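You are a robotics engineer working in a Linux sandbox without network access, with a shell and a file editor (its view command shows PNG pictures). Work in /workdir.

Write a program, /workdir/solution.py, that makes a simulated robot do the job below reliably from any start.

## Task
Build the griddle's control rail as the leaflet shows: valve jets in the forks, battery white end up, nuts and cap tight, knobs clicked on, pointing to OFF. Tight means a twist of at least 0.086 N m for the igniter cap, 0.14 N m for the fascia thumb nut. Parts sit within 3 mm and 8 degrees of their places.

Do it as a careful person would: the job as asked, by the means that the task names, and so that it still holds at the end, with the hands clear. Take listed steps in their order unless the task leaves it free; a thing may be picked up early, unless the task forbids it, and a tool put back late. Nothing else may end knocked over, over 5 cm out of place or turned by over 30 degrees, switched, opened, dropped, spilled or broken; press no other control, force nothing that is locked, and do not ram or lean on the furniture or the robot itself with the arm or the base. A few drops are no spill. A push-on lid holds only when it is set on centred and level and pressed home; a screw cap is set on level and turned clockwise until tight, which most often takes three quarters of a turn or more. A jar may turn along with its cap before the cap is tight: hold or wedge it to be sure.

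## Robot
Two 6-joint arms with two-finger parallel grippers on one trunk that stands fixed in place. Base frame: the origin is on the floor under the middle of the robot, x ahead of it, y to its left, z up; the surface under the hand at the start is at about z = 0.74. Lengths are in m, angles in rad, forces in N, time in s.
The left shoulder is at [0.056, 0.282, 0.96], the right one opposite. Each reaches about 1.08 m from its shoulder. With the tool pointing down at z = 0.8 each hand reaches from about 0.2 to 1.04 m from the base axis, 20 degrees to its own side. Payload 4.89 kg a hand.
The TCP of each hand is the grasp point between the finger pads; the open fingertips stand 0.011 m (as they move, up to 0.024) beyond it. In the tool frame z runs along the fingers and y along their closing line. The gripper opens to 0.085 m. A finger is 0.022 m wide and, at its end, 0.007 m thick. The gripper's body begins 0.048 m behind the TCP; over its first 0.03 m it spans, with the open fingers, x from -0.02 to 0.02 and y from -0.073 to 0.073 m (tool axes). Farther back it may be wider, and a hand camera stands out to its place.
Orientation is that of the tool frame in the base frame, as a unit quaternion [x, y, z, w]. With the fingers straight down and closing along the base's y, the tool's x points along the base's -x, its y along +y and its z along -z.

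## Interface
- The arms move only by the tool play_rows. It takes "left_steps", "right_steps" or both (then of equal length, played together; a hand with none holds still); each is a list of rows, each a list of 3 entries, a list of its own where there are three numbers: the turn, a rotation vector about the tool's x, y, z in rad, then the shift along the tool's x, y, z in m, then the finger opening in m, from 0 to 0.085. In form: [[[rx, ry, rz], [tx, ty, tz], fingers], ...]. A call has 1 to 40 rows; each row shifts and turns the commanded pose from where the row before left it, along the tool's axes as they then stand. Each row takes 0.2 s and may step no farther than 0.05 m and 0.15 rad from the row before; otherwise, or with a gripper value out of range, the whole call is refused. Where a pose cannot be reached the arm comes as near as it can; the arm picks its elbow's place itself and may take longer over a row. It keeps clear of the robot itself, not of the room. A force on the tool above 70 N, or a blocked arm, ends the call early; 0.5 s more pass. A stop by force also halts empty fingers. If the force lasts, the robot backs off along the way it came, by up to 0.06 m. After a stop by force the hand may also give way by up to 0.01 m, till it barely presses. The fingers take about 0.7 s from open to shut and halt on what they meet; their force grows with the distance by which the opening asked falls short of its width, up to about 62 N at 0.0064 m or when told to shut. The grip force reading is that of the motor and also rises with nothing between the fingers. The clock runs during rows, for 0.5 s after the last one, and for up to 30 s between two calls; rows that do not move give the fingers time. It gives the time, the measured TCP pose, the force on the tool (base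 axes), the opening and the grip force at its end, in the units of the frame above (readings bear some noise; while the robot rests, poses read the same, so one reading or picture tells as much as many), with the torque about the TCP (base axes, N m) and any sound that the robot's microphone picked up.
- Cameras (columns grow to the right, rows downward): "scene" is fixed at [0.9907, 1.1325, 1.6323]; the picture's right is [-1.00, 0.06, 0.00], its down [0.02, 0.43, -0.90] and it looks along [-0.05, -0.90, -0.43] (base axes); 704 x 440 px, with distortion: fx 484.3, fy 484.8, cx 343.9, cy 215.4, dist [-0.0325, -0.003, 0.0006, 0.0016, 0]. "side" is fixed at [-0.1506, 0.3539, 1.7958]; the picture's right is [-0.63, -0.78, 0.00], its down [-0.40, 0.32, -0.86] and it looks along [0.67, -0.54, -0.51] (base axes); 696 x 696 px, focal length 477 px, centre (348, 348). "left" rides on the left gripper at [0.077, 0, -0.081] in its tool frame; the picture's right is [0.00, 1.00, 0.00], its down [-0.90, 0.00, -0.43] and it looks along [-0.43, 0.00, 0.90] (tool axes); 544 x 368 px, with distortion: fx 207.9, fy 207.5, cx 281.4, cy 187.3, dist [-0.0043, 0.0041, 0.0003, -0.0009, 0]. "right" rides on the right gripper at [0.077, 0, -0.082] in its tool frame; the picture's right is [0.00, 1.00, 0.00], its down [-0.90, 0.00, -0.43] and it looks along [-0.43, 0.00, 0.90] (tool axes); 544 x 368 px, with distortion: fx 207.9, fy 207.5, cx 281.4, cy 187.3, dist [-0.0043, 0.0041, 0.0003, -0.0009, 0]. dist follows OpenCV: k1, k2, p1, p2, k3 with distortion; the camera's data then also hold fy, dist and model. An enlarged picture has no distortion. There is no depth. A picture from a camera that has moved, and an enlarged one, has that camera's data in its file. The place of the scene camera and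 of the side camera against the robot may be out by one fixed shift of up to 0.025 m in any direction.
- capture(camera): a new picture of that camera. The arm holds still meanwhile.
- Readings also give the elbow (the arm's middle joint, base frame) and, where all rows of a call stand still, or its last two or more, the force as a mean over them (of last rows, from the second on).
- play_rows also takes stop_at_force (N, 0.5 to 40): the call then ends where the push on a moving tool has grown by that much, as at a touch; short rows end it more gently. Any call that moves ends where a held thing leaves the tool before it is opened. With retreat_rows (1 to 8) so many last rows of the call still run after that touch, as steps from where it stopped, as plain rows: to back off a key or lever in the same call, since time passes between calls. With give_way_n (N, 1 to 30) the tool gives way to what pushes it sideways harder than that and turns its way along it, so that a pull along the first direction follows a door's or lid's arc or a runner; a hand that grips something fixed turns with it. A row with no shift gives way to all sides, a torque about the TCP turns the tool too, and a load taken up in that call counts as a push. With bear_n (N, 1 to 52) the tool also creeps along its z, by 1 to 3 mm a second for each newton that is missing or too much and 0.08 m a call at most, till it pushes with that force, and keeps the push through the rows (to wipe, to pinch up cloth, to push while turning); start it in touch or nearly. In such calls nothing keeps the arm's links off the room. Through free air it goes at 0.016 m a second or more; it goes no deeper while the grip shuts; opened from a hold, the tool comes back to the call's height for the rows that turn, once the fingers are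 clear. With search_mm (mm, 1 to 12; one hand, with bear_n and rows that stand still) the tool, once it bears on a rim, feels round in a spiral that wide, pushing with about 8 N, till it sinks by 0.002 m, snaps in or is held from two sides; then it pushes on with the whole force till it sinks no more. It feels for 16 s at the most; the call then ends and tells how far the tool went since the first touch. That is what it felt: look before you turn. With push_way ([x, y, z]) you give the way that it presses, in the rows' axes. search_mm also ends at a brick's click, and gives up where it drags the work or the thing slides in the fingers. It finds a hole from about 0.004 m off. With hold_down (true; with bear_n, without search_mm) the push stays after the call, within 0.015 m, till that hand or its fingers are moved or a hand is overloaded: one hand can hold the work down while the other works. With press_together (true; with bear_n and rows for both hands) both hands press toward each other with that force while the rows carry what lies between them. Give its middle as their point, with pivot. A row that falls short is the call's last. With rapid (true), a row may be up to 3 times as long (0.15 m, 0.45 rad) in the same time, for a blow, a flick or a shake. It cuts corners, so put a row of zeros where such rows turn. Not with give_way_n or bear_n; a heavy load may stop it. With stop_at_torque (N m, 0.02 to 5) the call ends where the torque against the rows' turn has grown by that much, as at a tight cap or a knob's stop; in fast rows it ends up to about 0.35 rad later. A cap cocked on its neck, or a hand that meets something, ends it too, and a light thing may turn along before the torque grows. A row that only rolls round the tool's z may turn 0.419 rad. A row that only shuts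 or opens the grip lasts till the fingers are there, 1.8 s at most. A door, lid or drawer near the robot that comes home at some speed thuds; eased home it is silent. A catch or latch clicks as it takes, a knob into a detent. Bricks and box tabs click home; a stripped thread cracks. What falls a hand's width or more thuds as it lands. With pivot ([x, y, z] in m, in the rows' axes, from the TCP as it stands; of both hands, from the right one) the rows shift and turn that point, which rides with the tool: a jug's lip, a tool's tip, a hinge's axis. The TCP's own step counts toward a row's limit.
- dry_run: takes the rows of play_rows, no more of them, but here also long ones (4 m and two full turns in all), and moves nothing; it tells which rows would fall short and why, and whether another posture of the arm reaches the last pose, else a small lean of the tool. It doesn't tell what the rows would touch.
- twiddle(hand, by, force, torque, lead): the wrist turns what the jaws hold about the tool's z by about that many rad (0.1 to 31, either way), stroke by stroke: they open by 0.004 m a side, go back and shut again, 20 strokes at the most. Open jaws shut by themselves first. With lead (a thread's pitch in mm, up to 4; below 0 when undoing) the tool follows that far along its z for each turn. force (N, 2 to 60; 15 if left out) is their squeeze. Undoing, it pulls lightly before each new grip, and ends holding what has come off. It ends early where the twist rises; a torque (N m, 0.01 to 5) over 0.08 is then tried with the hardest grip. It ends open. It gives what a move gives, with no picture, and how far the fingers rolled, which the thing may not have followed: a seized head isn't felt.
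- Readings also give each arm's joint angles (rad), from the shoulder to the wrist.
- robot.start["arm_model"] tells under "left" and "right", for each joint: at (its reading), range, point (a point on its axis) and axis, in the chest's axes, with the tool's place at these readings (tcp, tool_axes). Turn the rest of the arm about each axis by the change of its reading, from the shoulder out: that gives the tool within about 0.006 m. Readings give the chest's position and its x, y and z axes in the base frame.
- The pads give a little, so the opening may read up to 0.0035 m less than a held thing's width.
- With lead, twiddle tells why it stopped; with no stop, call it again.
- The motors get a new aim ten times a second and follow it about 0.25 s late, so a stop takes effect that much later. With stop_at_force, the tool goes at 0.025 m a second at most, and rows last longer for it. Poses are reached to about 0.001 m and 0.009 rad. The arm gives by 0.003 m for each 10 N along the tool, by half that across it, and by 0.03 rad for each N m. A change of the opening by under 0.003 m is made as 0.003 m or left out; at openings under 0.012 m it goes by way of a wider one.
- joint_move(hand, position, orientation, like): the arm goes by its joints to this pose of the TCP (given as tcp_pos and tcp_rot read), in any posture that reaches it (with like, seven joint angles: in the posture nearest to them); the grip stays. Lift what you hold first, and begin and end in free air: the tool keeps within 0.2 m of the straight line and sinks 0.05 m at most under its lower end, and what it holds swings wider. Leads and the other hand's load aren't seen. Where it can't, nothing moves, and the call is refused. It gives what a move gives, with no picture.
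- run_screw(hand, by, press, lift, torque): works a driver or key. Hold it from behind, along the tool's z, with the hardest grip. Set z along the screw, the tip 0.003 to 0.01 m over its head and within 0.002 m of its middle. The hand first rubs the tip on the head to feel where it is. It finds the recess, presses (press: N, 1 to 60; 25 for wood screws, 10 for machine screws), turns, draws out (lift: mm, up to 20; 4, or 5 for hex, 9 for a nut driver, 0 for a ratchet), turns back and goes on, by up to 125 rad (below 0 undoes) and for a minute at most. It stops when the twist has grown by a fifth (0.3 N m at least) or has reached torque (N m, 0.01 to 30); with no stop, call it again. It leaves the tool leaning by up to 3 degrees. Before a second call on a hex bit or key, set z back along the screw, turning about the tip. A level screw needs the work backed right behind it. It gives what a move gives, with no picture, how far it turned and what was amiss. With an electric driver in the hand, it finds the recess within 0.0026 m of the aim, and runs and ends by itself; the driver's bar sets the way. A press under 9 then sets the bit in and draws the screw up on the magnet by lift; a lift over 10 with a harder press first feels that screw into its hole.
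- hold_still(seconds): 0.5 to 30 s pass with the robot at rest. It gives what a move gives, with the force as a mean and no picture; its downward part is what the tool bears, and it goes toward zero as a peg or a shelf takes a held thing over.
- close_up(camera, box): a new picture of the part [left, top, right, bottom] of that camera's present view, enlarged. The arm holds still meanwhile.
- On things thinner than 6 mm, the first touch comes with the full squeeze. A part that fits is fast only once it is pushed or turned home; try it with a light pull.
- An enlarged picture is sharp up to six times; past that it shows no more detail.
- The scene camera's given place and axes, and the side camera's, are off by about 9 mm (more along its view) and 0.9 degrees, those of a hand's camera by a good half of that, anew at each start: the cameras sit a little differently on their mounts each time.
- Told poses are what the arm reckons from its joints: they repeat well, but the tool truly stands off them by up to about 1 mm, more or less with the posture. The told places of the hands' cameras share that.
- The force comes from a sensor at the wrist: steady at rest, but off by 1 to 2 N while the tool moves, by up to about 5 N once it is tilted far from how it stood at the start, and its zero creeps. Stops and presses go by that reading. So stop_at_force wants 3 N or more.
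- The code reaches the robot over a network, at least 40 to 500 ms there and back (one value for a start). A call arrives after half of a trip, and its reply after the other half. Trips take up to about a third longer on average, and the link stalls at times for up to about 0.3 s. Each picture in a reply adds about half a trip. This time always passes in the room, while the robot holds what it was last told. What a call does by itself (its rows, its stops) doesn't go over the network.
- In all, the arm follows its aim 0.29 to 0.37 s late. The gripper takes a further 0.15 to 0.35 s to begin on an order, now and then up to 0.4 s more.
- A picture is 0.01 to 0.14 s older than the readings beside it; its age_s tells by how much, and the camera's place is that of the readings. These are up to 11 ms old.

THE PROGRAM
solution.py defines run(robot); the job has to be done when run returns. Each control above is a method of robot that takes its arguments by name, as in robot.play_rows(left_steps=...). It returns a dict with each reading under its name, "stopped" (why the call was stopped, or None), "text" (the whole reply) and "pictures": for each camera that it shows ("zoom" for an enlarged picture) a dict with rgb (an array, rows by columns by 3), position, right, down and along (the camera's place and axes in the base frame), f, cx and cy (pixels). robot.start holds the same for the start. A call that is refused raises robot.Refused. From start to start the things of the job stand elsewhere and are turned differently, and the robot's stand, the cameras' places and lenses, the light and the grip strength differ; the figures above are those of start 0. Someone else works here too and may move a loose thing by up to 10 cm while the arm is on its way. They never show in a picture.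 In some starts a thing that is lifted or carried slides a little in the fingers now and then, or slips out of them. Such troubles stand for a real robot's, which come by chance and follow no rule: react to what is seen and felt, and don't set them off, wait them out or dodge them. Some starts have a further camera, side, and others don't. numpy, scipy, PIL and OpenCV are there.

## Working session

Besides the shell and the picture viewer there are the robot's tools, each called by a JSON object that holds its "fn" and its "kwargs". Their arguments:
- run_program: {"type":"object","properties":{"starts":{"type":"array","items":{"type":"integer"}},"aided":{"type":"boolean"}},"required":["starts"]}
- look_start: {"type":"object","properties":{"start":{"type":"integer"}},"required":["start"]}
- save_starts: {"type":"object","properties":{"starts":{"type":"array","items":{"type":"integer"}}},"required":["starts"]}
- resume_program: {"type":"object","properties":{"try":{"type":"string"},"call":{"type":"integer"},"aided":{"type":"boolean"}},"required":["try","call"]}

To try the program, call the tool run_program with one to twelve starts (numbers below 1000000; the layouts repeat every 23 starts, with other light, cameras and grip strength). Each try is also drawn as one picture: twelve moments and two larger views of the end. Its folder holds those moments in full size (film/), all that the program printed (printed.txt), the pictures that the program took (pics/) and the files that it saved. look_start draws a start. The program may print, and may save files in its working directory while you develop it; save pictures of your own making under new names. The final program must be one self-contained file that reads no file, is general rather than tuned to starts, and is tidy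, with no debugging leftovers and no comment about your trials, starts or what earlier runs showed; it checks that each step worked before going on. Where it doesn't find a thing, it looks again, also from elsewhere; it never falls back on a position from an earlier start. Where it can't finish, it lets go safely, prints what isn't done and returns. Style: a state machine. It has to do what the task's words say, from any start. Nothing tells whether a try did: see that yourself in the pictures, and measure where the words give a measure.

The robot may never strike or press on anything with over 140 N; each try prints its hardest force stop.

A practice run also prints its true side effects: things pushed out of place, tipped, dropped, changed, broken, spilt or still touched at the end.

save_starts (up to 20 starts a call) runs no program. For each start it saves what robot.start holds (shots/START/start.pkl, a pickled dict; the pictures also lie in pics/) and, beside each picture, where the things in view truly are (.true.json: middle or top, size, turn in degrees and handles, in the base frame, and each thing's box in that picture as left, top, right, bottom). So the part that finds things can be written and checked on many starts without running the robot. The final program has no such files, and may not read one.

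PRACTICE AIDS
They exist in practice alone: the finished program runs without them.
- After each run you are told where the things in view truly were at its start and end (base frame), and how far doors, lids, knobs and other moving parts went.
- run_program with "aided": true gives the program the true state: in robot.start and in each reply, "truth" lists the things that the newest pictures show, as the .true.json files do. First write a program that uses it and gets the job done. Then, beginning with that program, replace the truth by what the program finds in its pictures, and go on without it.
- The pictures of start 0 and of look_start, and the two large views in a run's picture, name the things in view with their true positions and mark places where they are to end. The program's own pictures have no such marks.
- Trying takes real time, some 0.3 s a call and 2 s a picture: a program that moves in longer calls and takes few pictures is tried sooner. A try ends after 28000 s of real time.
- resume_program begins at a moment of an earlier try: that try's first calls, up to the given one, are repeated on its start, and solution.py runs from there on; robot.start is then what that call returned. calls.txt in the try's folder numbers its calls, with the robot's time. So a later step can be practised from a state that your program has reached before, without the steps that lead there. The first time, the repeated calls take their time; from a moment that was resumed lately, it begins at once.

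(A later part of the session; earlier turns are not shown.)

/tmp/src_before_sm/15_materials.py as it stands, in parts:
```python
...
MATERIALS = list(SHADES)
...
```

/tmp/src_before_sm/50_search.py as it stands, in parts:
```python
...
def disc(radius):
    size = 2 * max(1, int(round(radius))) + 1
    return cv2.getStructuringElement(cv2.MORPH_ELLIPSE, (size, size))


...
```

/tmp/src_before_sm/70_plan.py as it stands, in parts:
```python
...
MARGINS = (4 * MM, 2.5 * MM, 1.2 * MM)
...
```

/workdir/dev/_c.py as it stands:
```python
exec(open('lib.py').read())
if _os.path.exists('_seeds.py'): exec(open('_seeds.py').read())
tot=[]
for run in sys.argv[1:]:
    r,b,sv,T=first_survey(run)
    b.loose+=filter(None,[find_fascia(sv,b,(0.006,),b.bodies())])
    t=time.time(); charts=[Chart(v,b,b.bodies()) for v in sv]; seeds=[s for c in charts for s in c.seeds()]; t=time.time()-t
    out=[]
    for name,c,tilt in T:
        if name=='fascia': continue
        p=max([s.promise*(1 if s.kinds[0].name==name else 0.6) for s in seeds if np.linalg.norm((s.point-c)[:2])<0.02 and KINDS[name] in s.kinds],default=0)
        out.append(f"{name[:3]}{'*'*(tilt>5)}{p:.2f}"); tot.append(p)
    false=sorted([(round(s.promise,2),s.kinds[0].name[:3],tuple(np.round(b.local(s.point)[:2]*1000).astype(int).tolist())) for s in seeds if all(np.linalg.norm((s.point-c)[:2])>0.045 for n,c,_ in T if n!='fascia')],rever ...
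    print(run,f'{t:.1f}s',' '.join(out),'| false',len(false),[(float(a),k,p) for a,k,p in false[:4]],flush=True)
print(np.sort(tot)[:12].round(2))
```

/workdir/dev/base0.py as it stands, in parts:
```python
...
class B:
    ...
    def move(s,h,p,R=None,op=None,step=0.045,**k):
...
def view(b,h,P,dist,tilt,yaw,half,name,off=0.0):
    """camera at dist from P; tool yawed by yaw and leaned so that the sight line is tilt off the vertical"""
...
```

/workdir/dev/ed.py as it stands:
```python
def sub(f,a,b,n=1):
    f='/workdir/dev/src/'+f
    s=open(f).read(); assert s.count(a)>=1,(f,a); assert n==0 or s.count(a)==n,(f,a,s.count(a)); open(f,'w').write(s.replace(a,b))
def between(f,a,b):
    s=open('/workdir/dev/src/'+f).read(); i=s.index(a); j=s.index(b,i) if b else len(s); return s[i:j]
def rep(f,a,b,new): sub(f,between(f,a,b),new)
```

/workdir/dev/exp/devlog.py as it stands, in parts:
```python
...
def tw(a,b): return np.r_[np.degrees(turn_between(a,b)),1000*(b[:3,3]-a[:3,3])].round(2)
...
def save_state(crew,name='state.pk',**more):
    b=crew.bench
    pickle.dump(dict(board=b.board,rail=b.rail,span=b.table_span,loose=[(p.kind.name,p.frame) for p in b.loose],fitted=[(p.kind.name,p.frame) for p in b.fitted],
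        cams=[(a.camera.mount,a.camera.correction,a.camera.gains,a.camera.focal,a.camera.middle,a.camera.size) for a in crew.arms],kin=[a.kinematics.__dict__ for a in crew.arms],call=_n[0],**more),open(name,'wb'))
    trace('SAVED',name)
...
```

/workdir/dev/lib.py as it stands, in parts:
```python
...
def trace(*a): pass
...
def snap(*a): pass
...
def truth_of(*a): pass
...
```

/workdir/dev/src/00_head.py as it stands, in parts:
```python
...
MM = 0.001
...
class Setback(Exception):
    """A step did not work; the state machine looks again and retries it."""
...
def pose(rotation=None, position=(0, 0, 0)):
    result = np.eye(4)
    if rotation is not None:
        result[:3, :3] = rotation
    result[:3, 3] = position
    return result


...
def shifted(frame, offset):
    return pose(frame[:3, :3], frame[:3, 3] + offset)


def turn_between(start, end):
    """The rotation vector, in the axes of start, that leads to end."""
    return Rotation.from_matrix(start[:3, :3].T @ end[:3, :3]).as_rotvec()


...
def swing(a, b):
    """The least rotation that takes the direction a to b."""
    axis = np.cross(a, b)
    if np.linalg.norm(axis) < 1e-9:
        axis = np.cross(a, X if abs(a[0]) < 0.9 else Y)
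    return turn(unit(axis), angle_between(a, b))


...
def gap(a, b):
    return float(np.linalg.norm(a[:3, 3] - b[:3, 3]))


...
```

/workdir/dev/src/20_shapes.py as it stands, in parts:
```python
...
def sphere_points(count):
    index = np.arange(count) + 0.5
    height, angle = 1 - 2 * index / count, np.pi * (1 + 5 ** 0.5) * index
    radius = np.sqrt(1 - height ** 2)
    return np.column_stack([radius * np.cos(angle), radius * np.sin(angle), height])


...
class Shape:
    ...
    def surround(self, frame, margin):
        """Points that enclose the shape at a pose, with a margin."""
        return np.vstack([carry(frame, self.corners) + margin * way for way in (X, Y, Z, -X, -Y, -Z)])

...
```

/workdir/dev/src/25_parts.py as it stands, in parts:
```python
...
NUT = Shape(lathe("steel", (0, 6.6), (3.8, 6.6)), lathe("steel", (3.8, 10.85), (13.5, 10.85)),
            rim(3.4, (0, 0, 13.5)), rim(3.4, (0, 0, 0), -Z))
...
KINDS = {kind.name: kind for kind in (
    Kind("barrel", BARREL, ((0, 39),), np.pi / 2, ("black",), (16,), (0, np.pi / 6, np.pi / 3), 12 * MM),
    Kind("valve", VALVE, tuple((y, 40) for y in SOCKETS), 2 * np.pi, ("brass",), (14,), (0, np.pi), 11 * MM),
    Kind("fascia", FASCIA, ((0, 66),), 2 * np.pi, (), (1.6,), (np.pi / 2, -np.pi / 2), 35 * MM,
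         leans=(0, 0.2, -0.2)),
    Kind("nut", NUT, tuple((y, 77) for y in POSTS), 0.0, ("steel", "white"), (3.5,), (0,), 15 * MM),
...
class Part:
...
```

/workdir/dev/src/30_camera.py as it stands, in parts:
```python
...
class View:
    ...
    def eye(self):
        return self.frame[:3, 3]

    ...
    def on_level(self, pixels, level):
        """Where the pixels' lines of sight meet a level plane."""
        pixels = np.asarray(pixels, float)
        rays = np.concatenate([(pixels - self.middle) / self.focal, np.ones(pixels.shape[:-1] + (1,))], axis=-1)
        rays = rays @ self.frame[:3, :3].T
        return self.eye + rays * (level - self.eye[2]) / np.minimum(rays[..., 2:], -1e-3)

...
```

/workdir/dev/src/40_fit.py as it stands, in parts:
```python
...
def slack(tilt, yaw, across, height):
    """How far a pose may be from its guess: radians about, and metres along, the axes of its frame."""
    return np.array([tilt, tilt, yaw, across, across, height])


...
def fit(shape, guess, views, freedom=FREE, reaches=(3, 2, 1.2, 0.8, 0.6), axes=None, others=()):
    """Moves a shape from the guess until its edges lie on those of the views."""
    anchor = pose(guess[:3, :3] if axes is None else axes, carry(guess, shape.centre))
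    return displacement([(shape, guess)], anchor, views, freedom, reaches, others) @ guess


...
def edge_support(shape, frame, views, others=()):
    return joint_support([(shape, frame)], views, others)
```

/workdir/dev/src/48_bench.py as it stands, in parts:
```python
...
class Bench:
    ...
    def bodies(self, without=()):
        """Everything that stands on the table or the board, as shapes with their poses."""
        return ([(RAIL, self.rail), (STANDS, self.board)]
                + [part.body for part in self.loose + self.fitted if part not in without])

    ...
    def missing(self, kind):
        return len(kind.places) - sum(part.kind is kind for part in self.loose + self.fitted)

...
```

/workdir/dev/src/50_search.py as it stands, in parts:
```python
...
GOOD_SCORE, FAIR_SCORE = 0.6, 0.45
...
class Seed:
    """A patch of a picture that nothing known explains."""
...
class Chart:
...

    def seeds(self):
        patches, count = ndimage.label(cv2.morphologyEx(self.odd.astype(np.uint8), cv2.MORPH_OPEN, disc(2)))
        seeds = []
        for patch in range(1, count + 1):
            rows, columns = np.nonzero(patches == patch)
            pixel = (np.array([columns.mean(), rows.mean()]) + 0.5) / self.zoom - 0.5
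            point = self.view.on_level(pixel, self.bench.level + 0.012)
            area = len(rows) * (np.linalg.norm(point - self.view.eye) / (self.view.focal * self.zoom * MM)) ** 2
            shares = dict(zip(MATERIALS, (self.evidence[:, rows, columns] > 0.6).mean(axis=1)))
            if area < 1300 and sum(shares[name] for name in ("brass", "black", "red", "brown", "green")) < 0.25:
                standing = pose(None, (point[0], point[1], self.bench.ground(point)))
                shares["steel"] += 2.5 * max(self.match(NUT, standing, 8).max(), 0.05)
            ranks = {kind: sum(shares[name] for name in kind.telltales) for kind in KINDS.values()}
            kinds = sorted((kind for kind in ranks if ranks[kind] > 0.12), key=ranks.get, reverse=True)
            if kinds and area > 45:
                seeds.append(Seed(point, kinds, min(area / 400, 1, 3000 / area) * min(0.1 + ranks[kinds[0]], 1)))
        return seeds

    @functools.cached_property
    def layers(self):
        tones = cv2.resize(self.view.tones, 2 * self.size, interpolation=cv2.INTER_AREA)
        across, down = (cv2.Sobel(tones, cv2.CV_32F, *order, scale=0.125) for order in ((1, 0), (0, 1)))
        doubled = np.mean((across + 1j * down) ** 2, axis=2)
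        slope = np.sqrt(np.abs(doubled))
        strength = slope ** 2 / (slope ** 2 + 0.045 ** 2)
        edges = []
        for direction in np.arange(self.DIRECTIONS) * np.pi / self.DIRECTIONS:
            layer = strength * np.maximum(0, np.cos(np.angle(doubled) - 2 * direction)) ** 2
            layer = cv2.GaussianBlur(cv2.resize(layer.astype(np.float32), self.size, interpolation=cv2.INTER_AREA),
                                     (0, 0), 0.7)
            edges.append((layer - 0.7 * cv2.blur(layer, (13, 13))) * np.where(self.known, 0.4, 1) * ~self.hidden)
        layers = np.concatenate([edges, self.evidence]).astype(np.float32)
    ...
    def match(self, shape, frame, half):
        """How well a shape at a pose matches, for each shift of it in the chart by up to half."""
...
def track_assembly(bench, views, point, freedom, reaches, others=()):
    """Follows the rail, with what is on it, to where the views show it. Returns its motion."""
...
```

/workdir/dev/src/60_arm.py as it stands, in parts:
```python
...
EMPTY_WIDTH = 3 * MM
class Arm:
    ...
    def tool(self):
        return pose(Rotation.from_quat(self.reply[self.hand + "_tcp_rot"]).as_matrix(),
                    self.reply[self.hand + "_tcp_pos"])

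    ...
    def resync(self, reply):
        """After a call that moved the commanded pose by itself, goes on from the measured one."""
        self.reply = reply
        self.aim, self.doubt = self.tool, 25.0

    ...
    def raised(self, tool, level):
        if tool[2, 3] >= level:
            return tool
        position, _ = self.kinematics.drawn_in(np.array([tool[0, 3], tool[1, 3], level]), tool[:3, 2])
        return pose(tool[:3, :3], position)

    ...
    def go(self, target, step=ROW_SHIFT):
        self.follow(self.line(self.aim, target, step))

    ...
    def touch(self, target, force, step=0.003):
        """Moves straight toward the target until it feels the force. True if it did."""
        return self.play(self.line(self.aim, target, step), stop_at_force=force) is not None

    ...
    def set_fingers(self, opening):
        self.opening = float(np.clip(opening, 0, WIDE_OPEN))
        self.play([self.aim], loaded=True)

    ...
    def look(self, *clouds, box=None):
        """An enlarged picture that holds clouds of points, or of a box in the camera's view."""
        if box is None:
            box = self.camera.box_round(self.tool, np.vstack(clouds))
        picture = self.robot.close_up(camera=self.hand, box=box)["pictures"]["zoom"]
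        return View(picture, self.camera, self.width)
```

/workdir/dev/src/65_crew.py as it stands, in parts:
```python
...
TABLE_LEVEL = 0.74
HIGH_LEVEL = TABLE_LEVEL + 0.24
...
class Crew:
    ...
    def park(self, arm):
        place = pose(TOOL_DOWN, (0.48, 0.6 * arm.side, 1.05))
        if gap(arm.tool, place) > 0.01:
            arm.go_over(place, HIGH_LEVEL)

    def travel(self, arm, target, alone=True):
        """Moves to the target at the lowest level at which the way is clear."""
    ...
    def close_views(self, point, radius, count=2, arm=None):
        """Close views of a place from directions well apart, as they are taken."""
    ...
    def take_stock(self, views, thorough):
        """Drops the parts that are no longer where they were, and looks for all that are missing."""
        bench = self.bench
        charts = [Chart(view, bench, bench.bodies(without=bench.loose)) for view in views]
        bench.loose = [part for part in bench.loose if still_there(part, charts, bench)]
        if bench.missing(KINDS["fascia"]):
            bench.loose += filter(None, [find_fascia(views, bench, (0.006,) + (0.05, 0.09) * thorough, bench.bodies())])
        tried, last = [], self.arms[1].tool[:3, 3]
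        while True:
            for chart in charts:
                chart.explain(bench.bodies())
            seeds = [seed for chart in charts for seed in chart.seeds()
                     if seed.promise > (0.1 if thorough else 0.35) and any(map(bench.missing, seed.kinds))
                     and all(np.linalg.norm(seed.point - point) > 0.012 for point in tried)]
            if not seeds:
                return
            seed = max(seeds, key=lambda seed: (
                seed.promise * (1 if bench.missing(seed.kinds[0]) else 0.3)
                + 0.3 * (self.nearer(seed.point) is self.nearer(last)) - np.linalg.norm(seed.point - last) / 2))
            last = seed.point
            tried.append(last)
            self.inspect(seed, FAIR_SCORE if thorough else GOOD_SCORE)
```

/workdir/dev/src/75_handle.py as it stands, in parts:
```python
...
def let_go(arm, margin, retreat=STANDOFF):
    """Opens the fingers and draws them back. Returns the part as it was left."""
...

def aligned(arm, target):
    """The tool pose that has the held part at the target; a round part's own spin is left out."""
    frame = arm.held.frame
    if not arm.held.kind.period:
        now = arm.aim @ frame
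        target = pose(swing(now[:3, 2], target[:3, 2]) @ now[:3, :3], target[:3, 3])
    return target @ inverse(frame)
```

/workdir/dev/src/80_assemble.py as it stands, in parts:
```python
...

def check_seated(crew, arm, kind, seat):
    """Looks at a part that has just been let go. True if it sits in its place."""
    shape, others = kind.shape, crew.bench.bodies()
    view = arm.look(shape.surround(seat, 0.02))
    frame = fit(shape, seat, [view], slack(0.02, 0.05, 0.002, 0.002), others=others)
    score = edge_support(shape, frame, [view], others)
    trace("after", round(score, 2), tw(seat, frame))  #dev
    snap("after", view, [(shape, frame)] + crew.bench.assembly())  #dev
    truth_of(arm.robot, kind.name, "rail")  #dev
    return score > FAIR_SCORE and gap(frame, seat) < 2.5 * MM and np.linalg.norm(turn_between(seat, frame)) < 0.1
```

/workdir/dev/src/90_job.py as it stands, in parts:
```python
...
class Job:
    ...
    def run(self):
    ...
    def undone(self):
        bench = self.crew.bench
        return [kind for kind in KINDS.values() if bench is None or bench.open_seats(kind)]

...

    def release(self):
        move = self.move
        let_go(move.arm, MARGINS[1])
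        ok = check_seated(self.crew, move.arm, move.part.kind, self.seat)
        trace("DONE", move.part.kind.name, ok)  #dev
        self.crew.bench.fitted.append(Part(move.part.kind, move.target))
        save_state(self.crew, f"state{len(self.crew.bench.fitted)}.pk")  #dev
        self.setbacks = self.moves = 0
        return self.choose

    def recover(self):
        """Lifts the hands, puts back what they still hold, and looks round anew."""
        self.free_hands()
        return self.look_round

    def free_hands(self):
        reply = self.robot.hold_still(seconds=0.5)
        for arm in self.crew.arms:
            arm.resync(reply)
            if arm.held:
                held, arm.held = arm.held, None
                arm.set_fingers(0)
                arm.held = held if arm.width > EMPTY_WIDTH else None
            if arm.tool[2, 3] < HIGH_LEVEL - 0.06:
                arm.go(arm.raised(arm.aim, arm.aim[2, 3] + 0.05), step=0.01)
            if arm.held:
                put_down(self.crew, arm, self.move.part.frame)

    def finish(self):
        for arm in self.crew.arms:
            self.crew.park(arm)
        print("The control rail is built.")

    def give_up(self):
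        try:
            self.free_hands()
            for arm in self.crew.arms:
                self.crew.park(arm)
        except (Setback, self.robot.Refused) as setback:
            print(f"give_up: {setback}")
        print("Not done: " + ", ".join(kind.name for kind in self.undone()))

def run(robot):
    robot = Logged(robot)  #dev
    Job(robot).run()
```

```bash
cd /workdir && cat dev/src/40_fit.py dev/src/45_rail.py
```

```text
# --------------------------------------------------------------------------
# Fitting shapes to the edges in pictures
# --------------------------------------------------------------------------

FAINT_EDGE = 0.012


@dataclass
class Edges:
    """A shape's edge samples in one view, and where the picture's edges lie across them."""
    view: View
    points: np.ndarray
    pixels: np.ndarray
    normals: np.ndarray
    scale: np.ndarray
    outline: np.ndarray
    offsets: np.ndarray = None
    strengths: np.ndarray = None

    @classmethod
    def of(cls, shape, frame, view, others=()):
        index, outline = shape.seen_edges(carry(inverse(frame), view.eye))
        points = carry(frame, shape.edge_points[index])
        pixels, depth = view.project(points)
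        runs = view.project(points + MM * shape.tangents[index] @ frame[:3, :3].T)[0] - pixels
        lengths = np.linalg.norm(runs, axis=1)
        scale = view.focal / depth
        kept = view.shows(points, others=others) & (lengths > 0.3 * MM * scale)
        normals = runs[kept, ::-1] * [1, -1] / lengths[kept, None]
        return cls(view, points[kept], pixels[kept], normals, scale[kept], outline[kept])

    def seek(self, reach, shift=(0, 0)):
        """Finds the likeliest edge within reach of each sample."""
        self.offsets, self.strengths = np.zeros((2, len(self.points)))
        if not len(self.points):
            return self
        span = max(reach * self.scale.mean(), 1.5)
        step = max(0.7, span / 10)
        steps = step * np.arange(-int(span / step) - 3, int(span / step) + 4)
        across = (self.pixels + shift)[:, None] + steps[:, None] * self.normals[:, None]
        along = (self.normals[:, ::-1] * [1, -1])[:, None] * max(1.0, 0.3 * MM * self.scale.mean())
        profile = sum(View.sample(self.view.tones, across + side * along) for side in (-1, 0, 1)) / 3
        slope = np.linalg.norm(profile[:, 2:] - profile[:, :-2], axis=2) / (2 * min(step, 1.2) * np.sqrt(3))
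        before, here, after = slope[:, :-2], slope[:, 1:-1], slope[:, 2:]
        worth = np.where((here >= before) & (here > after) & (here > FAINT_EDGE),
                         np.sqrt(here) * np.exp(-(steps[2:-2] / span) ** 2), 0)
        rows, best = np.arange(len(worth)), worth.argmax(axis=1)
        before, here, after = before[rows, best], here[rows, best], after[rows, best]
        fine = 0.5 * (before - after) / np.minimum(before - 2 * here + after, -1e-9)
        self.offsets = steps[2:-2][best] + step * np.clip(fine, -0.5, 0.5) + self.normals @ shift
        self.strengths = np.where(worth[rows, best] > 0, here / (here + 3 * FAINT_EDGE), 0)
        return self

    def weights(self, spread):
        """Robust weights, given how far off a true edge may still be."""
        sigma = np.hypot(0.5, spread * self.scale)
        return self.strengths / (sigma ** 2 * (1 + (self.offsets / sigma) ** 2) ** 2)

    def rates(self, frame):
        """How the offsets follow a turn and a shift of the shape, about and along a frame's axes."""
        camera = self.view.frame
        slope = (self.pixels - self.view.middle) / self.view.focal
        pull = np.column_stack([self.normals, -np.sum(self.normals * slope, axis=1)]) * self.scale[:, None]
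        pull = pull @ camera[:3, :3].T @ frame[:3, :3]
        return np.hstack([np.cross(carry(inverse(frame), self.points), pull), pull])

    def support(self):
        """For each sample, how well an edge bears it out, from 0 to 1."""
        sigma = np.hypot(0.9, 0.3 * MM * self.scale)
        return np.minimum(1, 1.6 * self.strengths) * np.exp(-0.5 * (self.offsets / sigma) ** 2)


def edges_of(bodies, views, others):
    return [Edges.of(*body, view, [*others, *bodies[:index], *bodies[index + 1:]])
            for index, body in enumerate(bodies) for view in views]


def moved(bodies, motion):
    return [(shape, motion @ frame) for shape, frame in bodies]


def twisted(twist):
    return pose(turn(twist[:3]), twist[3:])


def slack(tilt, yaw, across, height):
    """How far a pose may be from its guess: radians about, and metres along, the axes of its frame."""
    return np.array([tilt, tilt, yaw, across, across, height])


FREE = slack(0.5, 0.5, 0.02, 0.02)
EDGE_TRUST = 0.1


def robust_step(terms, so_far, spreads, reach):
    """The change of some unknowns that best closes the offsets of edges, each given with its rates.

    The unknowns, which have changed so far already, are held to their spreads.
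    """
    total = np.zeros(len(spreads))
    for share in (1.0, 0.55, 0.3):
        matrix, vector = np.diag(spreads ** -2.0), -(so_far + total) / spreads ** 2
        for match, rates in terms:
            weighted = rates.T * EDGE_TRUST * match.weights(share * reach * MM)
            matrix, vector = matrix + weighted @ rates, vector + weighted @ match.offsets
        change = np.linalg.solve(matrix, vector)
        total += change
        for match, rates in terms:
            match.offsets = match.offsets - rates @ change
    return total


def displacement(bodies, anchor, views, freedom, reaches, others=()):
    """The one motion, about an anchor, that brings the edges of shapes at their poses onto those of the views.

    Reaches are in millimetres.
    """
    twist, motion = np.zeros(6), np.eye(4)
    for reach in reaches:
        matches = [match.seek(reach * MM) for match in edges_of(moved(bodies, motion), views, others)]
        pivot = shifted(anchor, anchor[:3, :3] @ twist[3:])
        twist = twist + robust_step([(match, match.rates(pivot)) for match in matches], twist, freedom, reach)
        motion = anchor @ twisted(twist) @ inverse(anchor)
    return motion


def fit(shape, guess, views, freedom=FREE, reaches=(3, 2, 1.2, 0.8, 0.6), axes=None, others=()):
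    """Moves a shape from the guess until its edges lie on those of the views."""
    anchor = pose(guess[:3, :3] if axes is None else axes, carry(guess, shape.centre))
    return displacement([(shape, guess)], anchor, views, freedom, reaches, others) @ guess


def joint_support(bodies, views, others=()):
    """The share of the edges of shapes at their poses that the views bear out; outlines count double."""
    matches = [match.seek(0.7 * MM) for match in edges_of(bodies, views, others)]
    weights = np.concatenate([1.0 + match.outline for match in matches])
    return float(np.concatenate([match.support() for match in matches]) @ weights / max(weights.sum(), 30))


def edge_support(shape, frame, views, others=()):
    return joint_support([(shape, frame)], views, others)


# --------------------------------------------------------------------------
# Finding the board and the rail, and measuring the cameras against them
# --------------------------------------------------------------------------

class Grid:
    """A level grid over the bench, on which pictures are laid side by side."""

    def __init__(self, frame, x_span, y_span, pitch):
        self.pitch = pitch
        self.local = np.stack(np.meshgrid(np.arange(*x_span, pitch), np.arange(*y_span, pitch), [0.0],
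                                          indexing="ij"), axis=-1)[:, :, 0]
        self.points = carry(frame, self.local)

    def lay(self, view, image):
        """An image of the view, of any size, as it falls on the grid, and the cells that it shows."""
        pixels, _ = view.project(self.points)
        inside = np.all((pixels > 1) & (pixels < view.size - 2), axis=-1)
        hidden = View.sample(cv2.dilate(view.outlines(view.blockers), np.ones((9, 9), np.uint8)), pixels)
        return View.sample(image, (pixels + 0.5) * image.shape[1] / view.size[0] - 0.5), inside & (hidden == 0)

    def mosaic(self, views, images):
        laid = [self.lay(view, image.astype(np.float32)) for view, image in zip(views, images)]
        return sum(image * shown for image, shown in laid) / np.maximum(sum(shown for _, shown in laid), 1)

    def best_fit(self, image, pattern, reach, yaws):
        """The match and the pose at which a pattern, a function of its own x and y, fits an image on the grid best."""
        half = int(reach / self.pitch)
        x, y = np.mgrid[-half:half + 1, -half:half + 1] * self.pitch
        best = -np.inf, None
        for yaw in yaws:
            kernel = pattern(x * np.cos(yaw) + y * np.sin(yaw), y * np.cos(yaw) - x * np.sin(yaw)).astype(np.float32)
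            match = cv2.filter2D(image.astype(np.float32), -1, kernel / np.abs(kernel).sum(),
                                 borderType=cv2.BORDER_CONSTANT)
            if match.max() > best[0]:
                best = float(match.max()), pose(turn(Z, yaw), self.points.reshape(-1, 3)[match.argmax()])
        return best


def disc(radius):
    size = 2 * max(1, int(round(radius))) + 1
    return cv2.getStructuringElement(cv2.MORPH_ELLIPSE, (size, size))


def within(x, y, spans, margin=0.0):
    (x_low, x_high), (y_low, y_high) = np.array(spans) * MM
    return (x > x_low - margin) & (x < x_high + margin) & (y > y_low - margin) & (y < y_high + margin)


def off_sockets(x, y):
    return np.min([np.hypot(x, y - socket * MM) for socket in SOCKETS], axis=0)


def find_board(views, table):
    """The board's rough pose. It is a grey oblong on warmer wood."""
    grid = Grid(pose(None, (0, 0, table + BOARD_HEIGHT)), (0.4, 1.25), (-0.9, 0.9), 0.005)
    colours = {view: colours_of(view.rgb) for view in views}
    coolest = {}
    for camera in {view.camera for view in views}:
        laid = [grid.lay(view, colours[view]) for view in views if view.camera is camera]
        lit = np.concatenate([image[shown & (image[..., 2] > -0.4)] for image, shown in laid])
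        coolest[camera] = np.percentile(lit[:, 0] - lit[:, 1], 10)
    grey = [np.clip(1.5 - (colours[view] @ [1, -1, 0] - coolest[view.camera]) / 0.16, -1, 1) for view in views]
    match, frame = grid.best_fit(
        grid.mosaic(views, grey),
        lambda x, y: 2.0 * within(x, y, BOARD_SPAN) - within(x, y, BOARD_SPAN, 0.04) - within(x, y, BOARD_SPAN, -0.04),
        0.52, np.radians(np.arange(-30, 31, 2)))
    if match < 0.4:
        raise Setback("the board was not found")
    return frame


def balance(camera, views, board):
    """Sets a camera's gains so that the board looks neutral."""
    grid = Grid(board, *np.array(BOARD_SPAN) * 0.9 * MM, 0.005)
    laid = [grid.lay(view, view.rgb) for view in views if view.camera is camera]
    camera.gains = BOARD_GREY / np.median(np.concatenate([rgb[shown] for rgb, shown in laid]), axis=0)


def find_bar(views, board):
    """The bare rail's rough pose, by its long dark bar with the four brass sockets."""
    top, spans = 45 * MM, ((-16, 16), (-210, 210))
    grid = Grid(shifted(board, top * Z), (-0.2, 0.22), (-0.45, 0.45), 0.003)
    colours = [colours_of(view.balanced()) for view in views]
    dark = grid.mosaic(views, [np.clip(-image[..., 2] / 0.3, 0, 1) for image in colours])
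    warm = grid.mosaic(views, [np.clip(image @ [1, -1, 0] / 0.4 - 0.2, 0, 1) for image in colours])
    brass = cv2.morphologyEx(warm, cv2.MORPH_TOPHAT, disc(6))

    def pattern(x, y):
        bar, around = within(x, y, spans) - 2.5 * (off_sockets(x, y) < 0.012), within(x, y, spans, 0.015)
        return bar - around * bar.sum() / around.sum()

    match, frame = grid.best_fit(dark - 2 * brass, pattern, 0.24, np.radians(np.arange(-50, 51, 1)))
    trace("bar", match, tw(np.eye(4), frame))  #dev
    if match < 0.12:
        raise Setback("the rail was not found")
    return shifted(frame, -top * Z)


MOUNT_SLACK = slack(0.012, 0.012, 0.005, 0.008)
RAIL_SLACK = slack(0.001, 0.03, 0.02, 0.01)
LEVEL_MOTIONS = [2, 3, 4]


def calibrate(board, rail, views, reaches):
    """Refines the poses of the board and the rail and the mounts of the views' cameras together.

    The unknowns are a twist of the rail with the board, a level one of the board alone, and one for each camera.
    """
    cameras = list(dict.fromkeys(view.camera for view in views))
    spreads = np.concatenate([RAIL_SLACK, RAIL_SLACK[LEVEL_MOTIONS]] + [MOUNT_SLACK] * len(cameras))
    for reach in reaches:
        terms = []
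        for view, (shape, frame) in itertools.product(views, ((RAIL, rail), (BOARD, board))):
            match = Edges.of(shape, frame, view, [(RAIL, rail)] * (shape is BOARD)).seek(reach * MM)
            rates = [match.rates(rail), match.rates(board)[:, LEVEL_MOTIONS] * (shape is BOARD)]
            rates += [-match.rates(view.frame) * (camera is view.camera) for camera in cameras]
            terms.append((match, np.hstack(rates)))
        so_far = np.concatenate([turn_between(np.eye(4), rail) * [1, 1, 0], np.zeros(6)] + [
            np.r_[turn_between(np.eye(4), camera.correction), camera.correction[:3, 3]] for camera in cameras])
        change = robust_step(terms, so_far, spreads, reach)
        board = rail @ twisted(change[:6]) @ inverse(rail) @ board @ twisted(np.r_[0, 0, change[6:9], 0])
        rail = rail @ twisted(change[:6])
        for camera, twist in zip(cameras, change[9:].reshape(-1, 6)):
            camera.correction = camera.correction @ twisted(twist)
    return board, rail


def measure_camera(board, rail, views):
    """Calibrates one camera. Only the views of a leaning tool tell its depth along the tool from the rail's height."""
    camera = views[0].camera
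    leaning = [view for view in views if view.tool[2, 2] > -0.99]
    board, rail = calibrate(board, rail, [view for view in views if view not in leaning], (12, 9, 6, 4, 3, 2, 1.3, 1))
    level = camera.correction

    def sink(depth):
        camera.correction = shifted(level, depth * camera.mount[2, :3])
        return shifted(board, -depth * Z), shifted(rail, -depth * Z)

    depth = max(np.arange(-24, 25) * MM, key=lambda depth: edge_support(RAIL, sink(depth)[1], leaning))
    return calibrate(*sink(depth), views, (2, 1.5, 1, 0.8, 0.6, 0.6))
```

```bash
cd /workdir && grep -n -i 'left the tool\|SETBACK\|thud' runs/01[0-9]_start*/log.txt | cut -c1-330 | head -40; cat runs/019_start1/printed.txt | head
```

```text
runs/012_start0/log.txt:143:[201] SETBACK the valve is not where it was
runs/013_start0/log.txt:13:[303] SETBACK a pose on the way is out of reach
runs/014_start0/log.txt:336:[205]    > 4 r  [690.2 145.3 821.1] F [ 0.9 -0.8  0. ] M [0.1  0.15 0.01] w 0.0 stopped in row 4 (right hand): the held thing left the tool; the commanded pose is now the measured one
runs/014_start0/log.txt:337:[205] SETBACK the right arm was stopped on its way: stopped in row 4 (right hand): the held thing left the tool; the commanded pose is now the measured one
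runs/014_start1/log.txt:389:[237] SETBACK the fascia is not where it was
runs/014_start1/log.txt:539:[318] SETBACK the fascia does not go into its place
runs/014_start1/log.txt:679:[391] SETBACK the fascia does not go into its place
runs/014_start1/log.txt:739:[422] SETBACK the fingers met something beside the fascia
runs/014_start1/log.txt:786:[442] SETBACK the fascia is not where it was
runs/014_start1/log.txt:938:[525] SETBACK the fascia does not go into its place
runs/014_start1/log.txt:993:[551] SETBACK the fascia is not where it was
runs/014_start2/log.txt:46:[41] SETBACK the rail was not seen clearly
runs/014_start2/log.txt:78:[68] SETBACK the rail was not seen clearly
runs/019_start2/log.txt:123:[91] SETBACK no loose barrel is known
runs/019_start2/log.txt:493:[287] SETBACK no loose nut is known
runs/019_start3/log.txt:464:[281] SETBACK no loose nut is known
runs/019_start3/log.txt:500:[298] SETBACK no loose nut is known
runs/019_start3/log.txt:547:[321] SETBACK the nut is not where it was
runs/019_start3/log.txt:752:[442] SETBACK the cap is not where it was
runs/019_start4/log.txt:153:[119] SETBACK no loose barrel is known
runs/019_start4/log.txt:263:[193] SETBACK no loose barrel is known
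runs/019_start4/log.txt:362:[255] SETBACK no loose barrel is known
runs/019_start4/log.txt:489:[338] SETBACK no loose barrel is known
runs/019_start4/log.txt:596:[405] SETBACK no loose barrel is known
runs/019_start4/log.txt:694:[463] SETBACK no loose barrel is known
runs/019_start4/log.txt:794:[521] SETBACK no loose barrel is known
runs/019_start4/log.txt:888:[575] SETBACK no loose barrel is known
The control rail is built.
```

```bash
cd /workdir/dev && cat > /tmp/e.py <<'EOF'
import sys; sys.path.insert(0,'/workdir/dev')
from ed import *
rep('50_search.py','    def seeds(self):','    @functools.cached_property','''    def seeds(self):
        """The middles of the patches that nothing known explains, each with the kinds of part that it may be."""
        odd = cv2.morphologyEx(self.odd.astype(np.uint8), cv2.MORPH_OPEN, disc(1)) > 0

        def density(mask):
            return cv2.GaussianBlur((mask & odd).astype(np.float32), (0, 0), 4.5)

        def share_of(names):
            return density(np.any([self.evidence[MATERIALS.index(name)] > 0.6 for name in names], axis=0))

        def peaks(image, least):
            return np.argwhere((image > least) & (image == cv2.dilate(image, disc(9))))

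        shares = {kind: share_of(kind.telltales) for kind in KINDS.values() if kind.telltales}
        coloured, seeds = share_of(("brass", "black", "red", "brown", "green")), []
        for cell in np.vstack([peaks(coloured, 0.1), peaks(density(odd) - coloured + 2 * density(self.pitted), 0.15)]):
            pixel = (cell[::-1] + 0.5) / self.zoom - 0.5
            ranks = {kind: float(share[tuple(cell)]) for kind, share in shares.items()}
            if coloured[tuple(cell)] < 0.25 and self.bench.missing(KINDS["nut"]):
                ranks[KINDS["nut"]] += 2.5 * self.nut_match(self.view.on_level(pixel, self.bench.level + 0.003))
            kinds = sorted((kind for kind in ranks if ranks[kind] > 0.08), key=ranks.get, reverse=True)
            if kinds:
                seeds.append(Seed(self.view.on_level(pixel, self.bench.level + 0.012), kinds, min(ranks[kinds[0]], 1)))
        return seeds

    def nut_match(self, centre):
        """A nut is as grey as the board, so only its edges give it away."""
        rotations = [np.eye(3)] + [swing(Z, axis) for axis in sphere_points(40)]
        return max(self.match(NUT, pose(rotation, centre - rotation @ NUT.centre), 6).max() for rotation in rotations) - 0.06

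''')
EOF
python3 /tmp/e.py && rm _seeds.py && time python3 _c.py 014_start0 014_start1 014_start2 019_start1 019_start2 019_start3 019_start4
```

```text
014_start0 1.7s val0.90 val0.95 val0.95 val0.99 bar0.94 bat0.61 kno0.93 kno1.00 kno0.96 kno0.91 cap0.96 nut1.00 nut0.76 | false 7 [(0.32, 'kno', (171, -619)), (0.2800000011920929, 'nut', (-17, 246)), (0.23999999463558197, 'nut', (-16, 212)), (0.20000000298023224, 'nut', (24, -87))]
014_start1 1.3s val0.91 val0.93 val0.95 val0.95 bar0.82 bat0.60 kno0.94 kno0.95 kno0.97 kno0.96 cap0.94 nut1.00 nut0.82 | false 12 [(0.35, 'kno', (172, -620)), (0.23000000417232513, 'nut', (1, -215)), (0.20000000298023224, 'nut', (126, 231)), (0.18000000715255737, 'nut', (-3, 245))]
014_start2 1.4s val0.96 val0.99 val0.92 val0.98 bar0.96 bat0.50 kno0.85 kno0.96 kno0.95 kno1.00 cap0.96 nut1.00 nut0.74 | false 6 [(0.49, 'val', (124, 287)), (0.23000000417232513, 'nut', (-2, 245)), (0.1899999976158142, 'nut', (4, -212)), (0.11, 'val', (182, -597))]
019_start1 1.5s val0.90 val0.92 val0.95 val0.95 bar0.81 bat0.61 kno0.94 kno0.95 kno0.97 kno0.96 cap0.94 nut1.00 nut0.92 | false 12 [(0.35, 'kno', (173, -619)), (0.1899999976158142, 'nut', (-2, -216)), (0.18000000715255737, 'nut', (-3, 246)), (0.17000000178813934, 'nut', (-12, 220))]
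019_start2 1.4s val0.97 val0.99 val0.92 val0.97 bar0.97 bat0.50 kno0.85 kno0.95 kno0.95 kno1.00 cap0.94 nut1.00 nut0.82 | false 5 [(0.44, 'val', (125, 288)), (0.1899999976158142, 'nut', (0, -210)), (0.1599999964237213, 'nut', (0, 244)), (0.12999999523162842, 'nut', (28, -92))]
019_start3 1.3s val0.91 val0.97 val0.95 val*0.80 bar0.86 bat0.61 kno0.80 kno0.99 kno0.88 kno0.92 cap*0.54 nut*0.63 nut1.00 | false 6 [(0.1899999976158142, 'nut', (27, -87)), (0.17000000178813934, 'nut', (29, -151)), (0.12999999523162842, 'nut', (0, -215)), (0.11999999731779099, 'nut', (29, -66))]
019_start4 1.4s val0.99 val0.97 val0.93 val0.99 bar0.98 bat0.72 kno0.62 kno0.94 kno0.99 kno0.98 cap0.88 nut1.00 nut0.55 | false 6 [(0.51, 'val', (180, -600)), (0.45, 'val', (178, -505)), (0.28, 'val', (172, -544)), (0.25999999046325684, 'nut', (-3, 242))]
[0.5  0.5  0.54 0.55 0.6  0.61 0.61 0.61 0.62 0.63 0.72 0.74]
real	0m31.366s
user	0m44.706s
sys	0m0.458s
```

```bash
cd /workdir/dev && cat > /tmp/e.py <<'EOF'
import sys; sys.path.insert(0,'/workdir/dev')
from ed import *
sub('65_crew.py','if seed.promise > (0.1 if thorough else 0.35) and any','if seed.promise > (0.1 if thorough else 0.22) and any')
sub('65_crew.py','''                seed.promise * (1 if bench.missing(seed.kinds[0]) else 0.3)
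''','''                (seed.promise + (seed.promise > 0.45)) * (1 if bench.missing(seed.kinds[0]) else 0.3)
''')
rep('80_assemble.py','def check_seated',None,'''def is_seated(part, views, bench):
    """Whether the views show a fitted part in its place."""
    shape, seat = part.body
    others = bench.bodies(without=[part])
    frame = fit(shape, seat, views, slack(0.02, 0.05, 0.002, 0.002), others=others)
    score = edge_support(shape, frame, views, others)
    trace("after", round(score, 2), tw(seat, frame))  #dev
    snap("after", views[0], [(shape, frame)] + others)  #dev
    return (score > FAIR_SCORE and gap(frame, seat) < 2.5 * MM
            and np.linalg.norm(turn_between(seat, frame) * [1, 1, part.kind.period > 0]) < 0.1)


def check_fitted(crew, arm, part):
    """Looks at a part that has just been let go; in doubt, looks again from two sides, at the rail too."""
    bench = crew.bench
    if is_seated(part, [arm.look(part.kind.shape.surround(part.frame, 0.02))], bench):
        return True
    views = list(crew.close_views(part.centre, 0.08, arm=arm))
    track_assembly(bench, views, part.centre, slack(1e-4, 0.02, 0.005, 0.001), (6, 4, 3, 2, 1.3, 0.8, 0.6))
    return is_seated(part, views, bench)
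''')
rep('90_job.py','    def release(self):','def run(robot)','''    def release(self):
        let_go(self.move.arm, MARGINS[1])
        self.crew.bench.fitted.append(Part(self.move.part.kind, self.move.target))
        return self.verify

    def verify(self):
        bench = self.crew.bench
        truth_of(self.robot, self.move.part.kind.name, "rail")  #dev
        if not check_fitted(self.crew, self.move.arm, bench.fitted[-1]):
            raise Setback(f"the {bench.fitted.pop().kind.name} is not seen in its place")
        trace("DONE", self.move.part.kind.name)  #dev
        save_state(self.crew, f"state{len(bench.fitted)}.pk")  #dev
        self.setbacks = self.moves = 0
        return self.choose

    def recover(self):
        """Lifts the hands, puts back what they still hold, and looks round anew."""
        self.free_hands()
        return self.look_round

    def free_hands(self):
        reply = self.robot.hold_still(seconds=0.5)
        for arm in self.crew.arms:
            arm.resync(reply)
            if arm.held:
                held, arm.held = arm.held, None
                arm.set_fingers(0)
                arm.held = held if arm.width > EMPTY_WIDTH else None
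            if arm.tool[2, 3] < HIGH_LEVEL - 0.06:
                arm.go(arm.raised(arm.aim, arm.aim[2, 3] + 0.05), step=0.01)
            if arm.held:
                self.crew.travel(arm, shifted(self.move.part.frame @ self.move.grip.tool, 0.04 * Z))
                leave(arm)

    def finish(self):
        for arm in self.crew.arms:
            self.crew.park(arm)
        print("The control rail is built.")

    def give_up(self):
        arms = self.crew.arms
        for step in (self.free_hands, *(functools.partial(action, arm) for action in (leave, self.crew.park) for arm in arms)):
            try:
                step()
            except (Setback, self.robot.Refused) as setback:
                print(f"give_up: {setback}")
        print("Not done: " + ", ".join(kind.name for kind in self.undone()))


''')
sub('75_handle.py','''def aligned(arm, target):''','''def leave(arm):
    """Lowers what the hand holds, if anything, until it rests on what is under it, and lets it go."""
    if arm.held:
        arm.touch(shifted(arm.aim, (TABLE_LEVEL - arm.aim[2, 3]) * Z), 4, step=0.004)
        let_go(arm, MARGINS[0])


def aligned(arm, target):''')
EOF
python3 /tmp/e.py && ./build.sh dev/exp/none.py; free -m; nproc
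```

```text
2585 solution.py
               total        used        free      shared  buff/cache   available
Mem:            3984         341        3545          13         323        3643
Swap:              0           0           0
2
```

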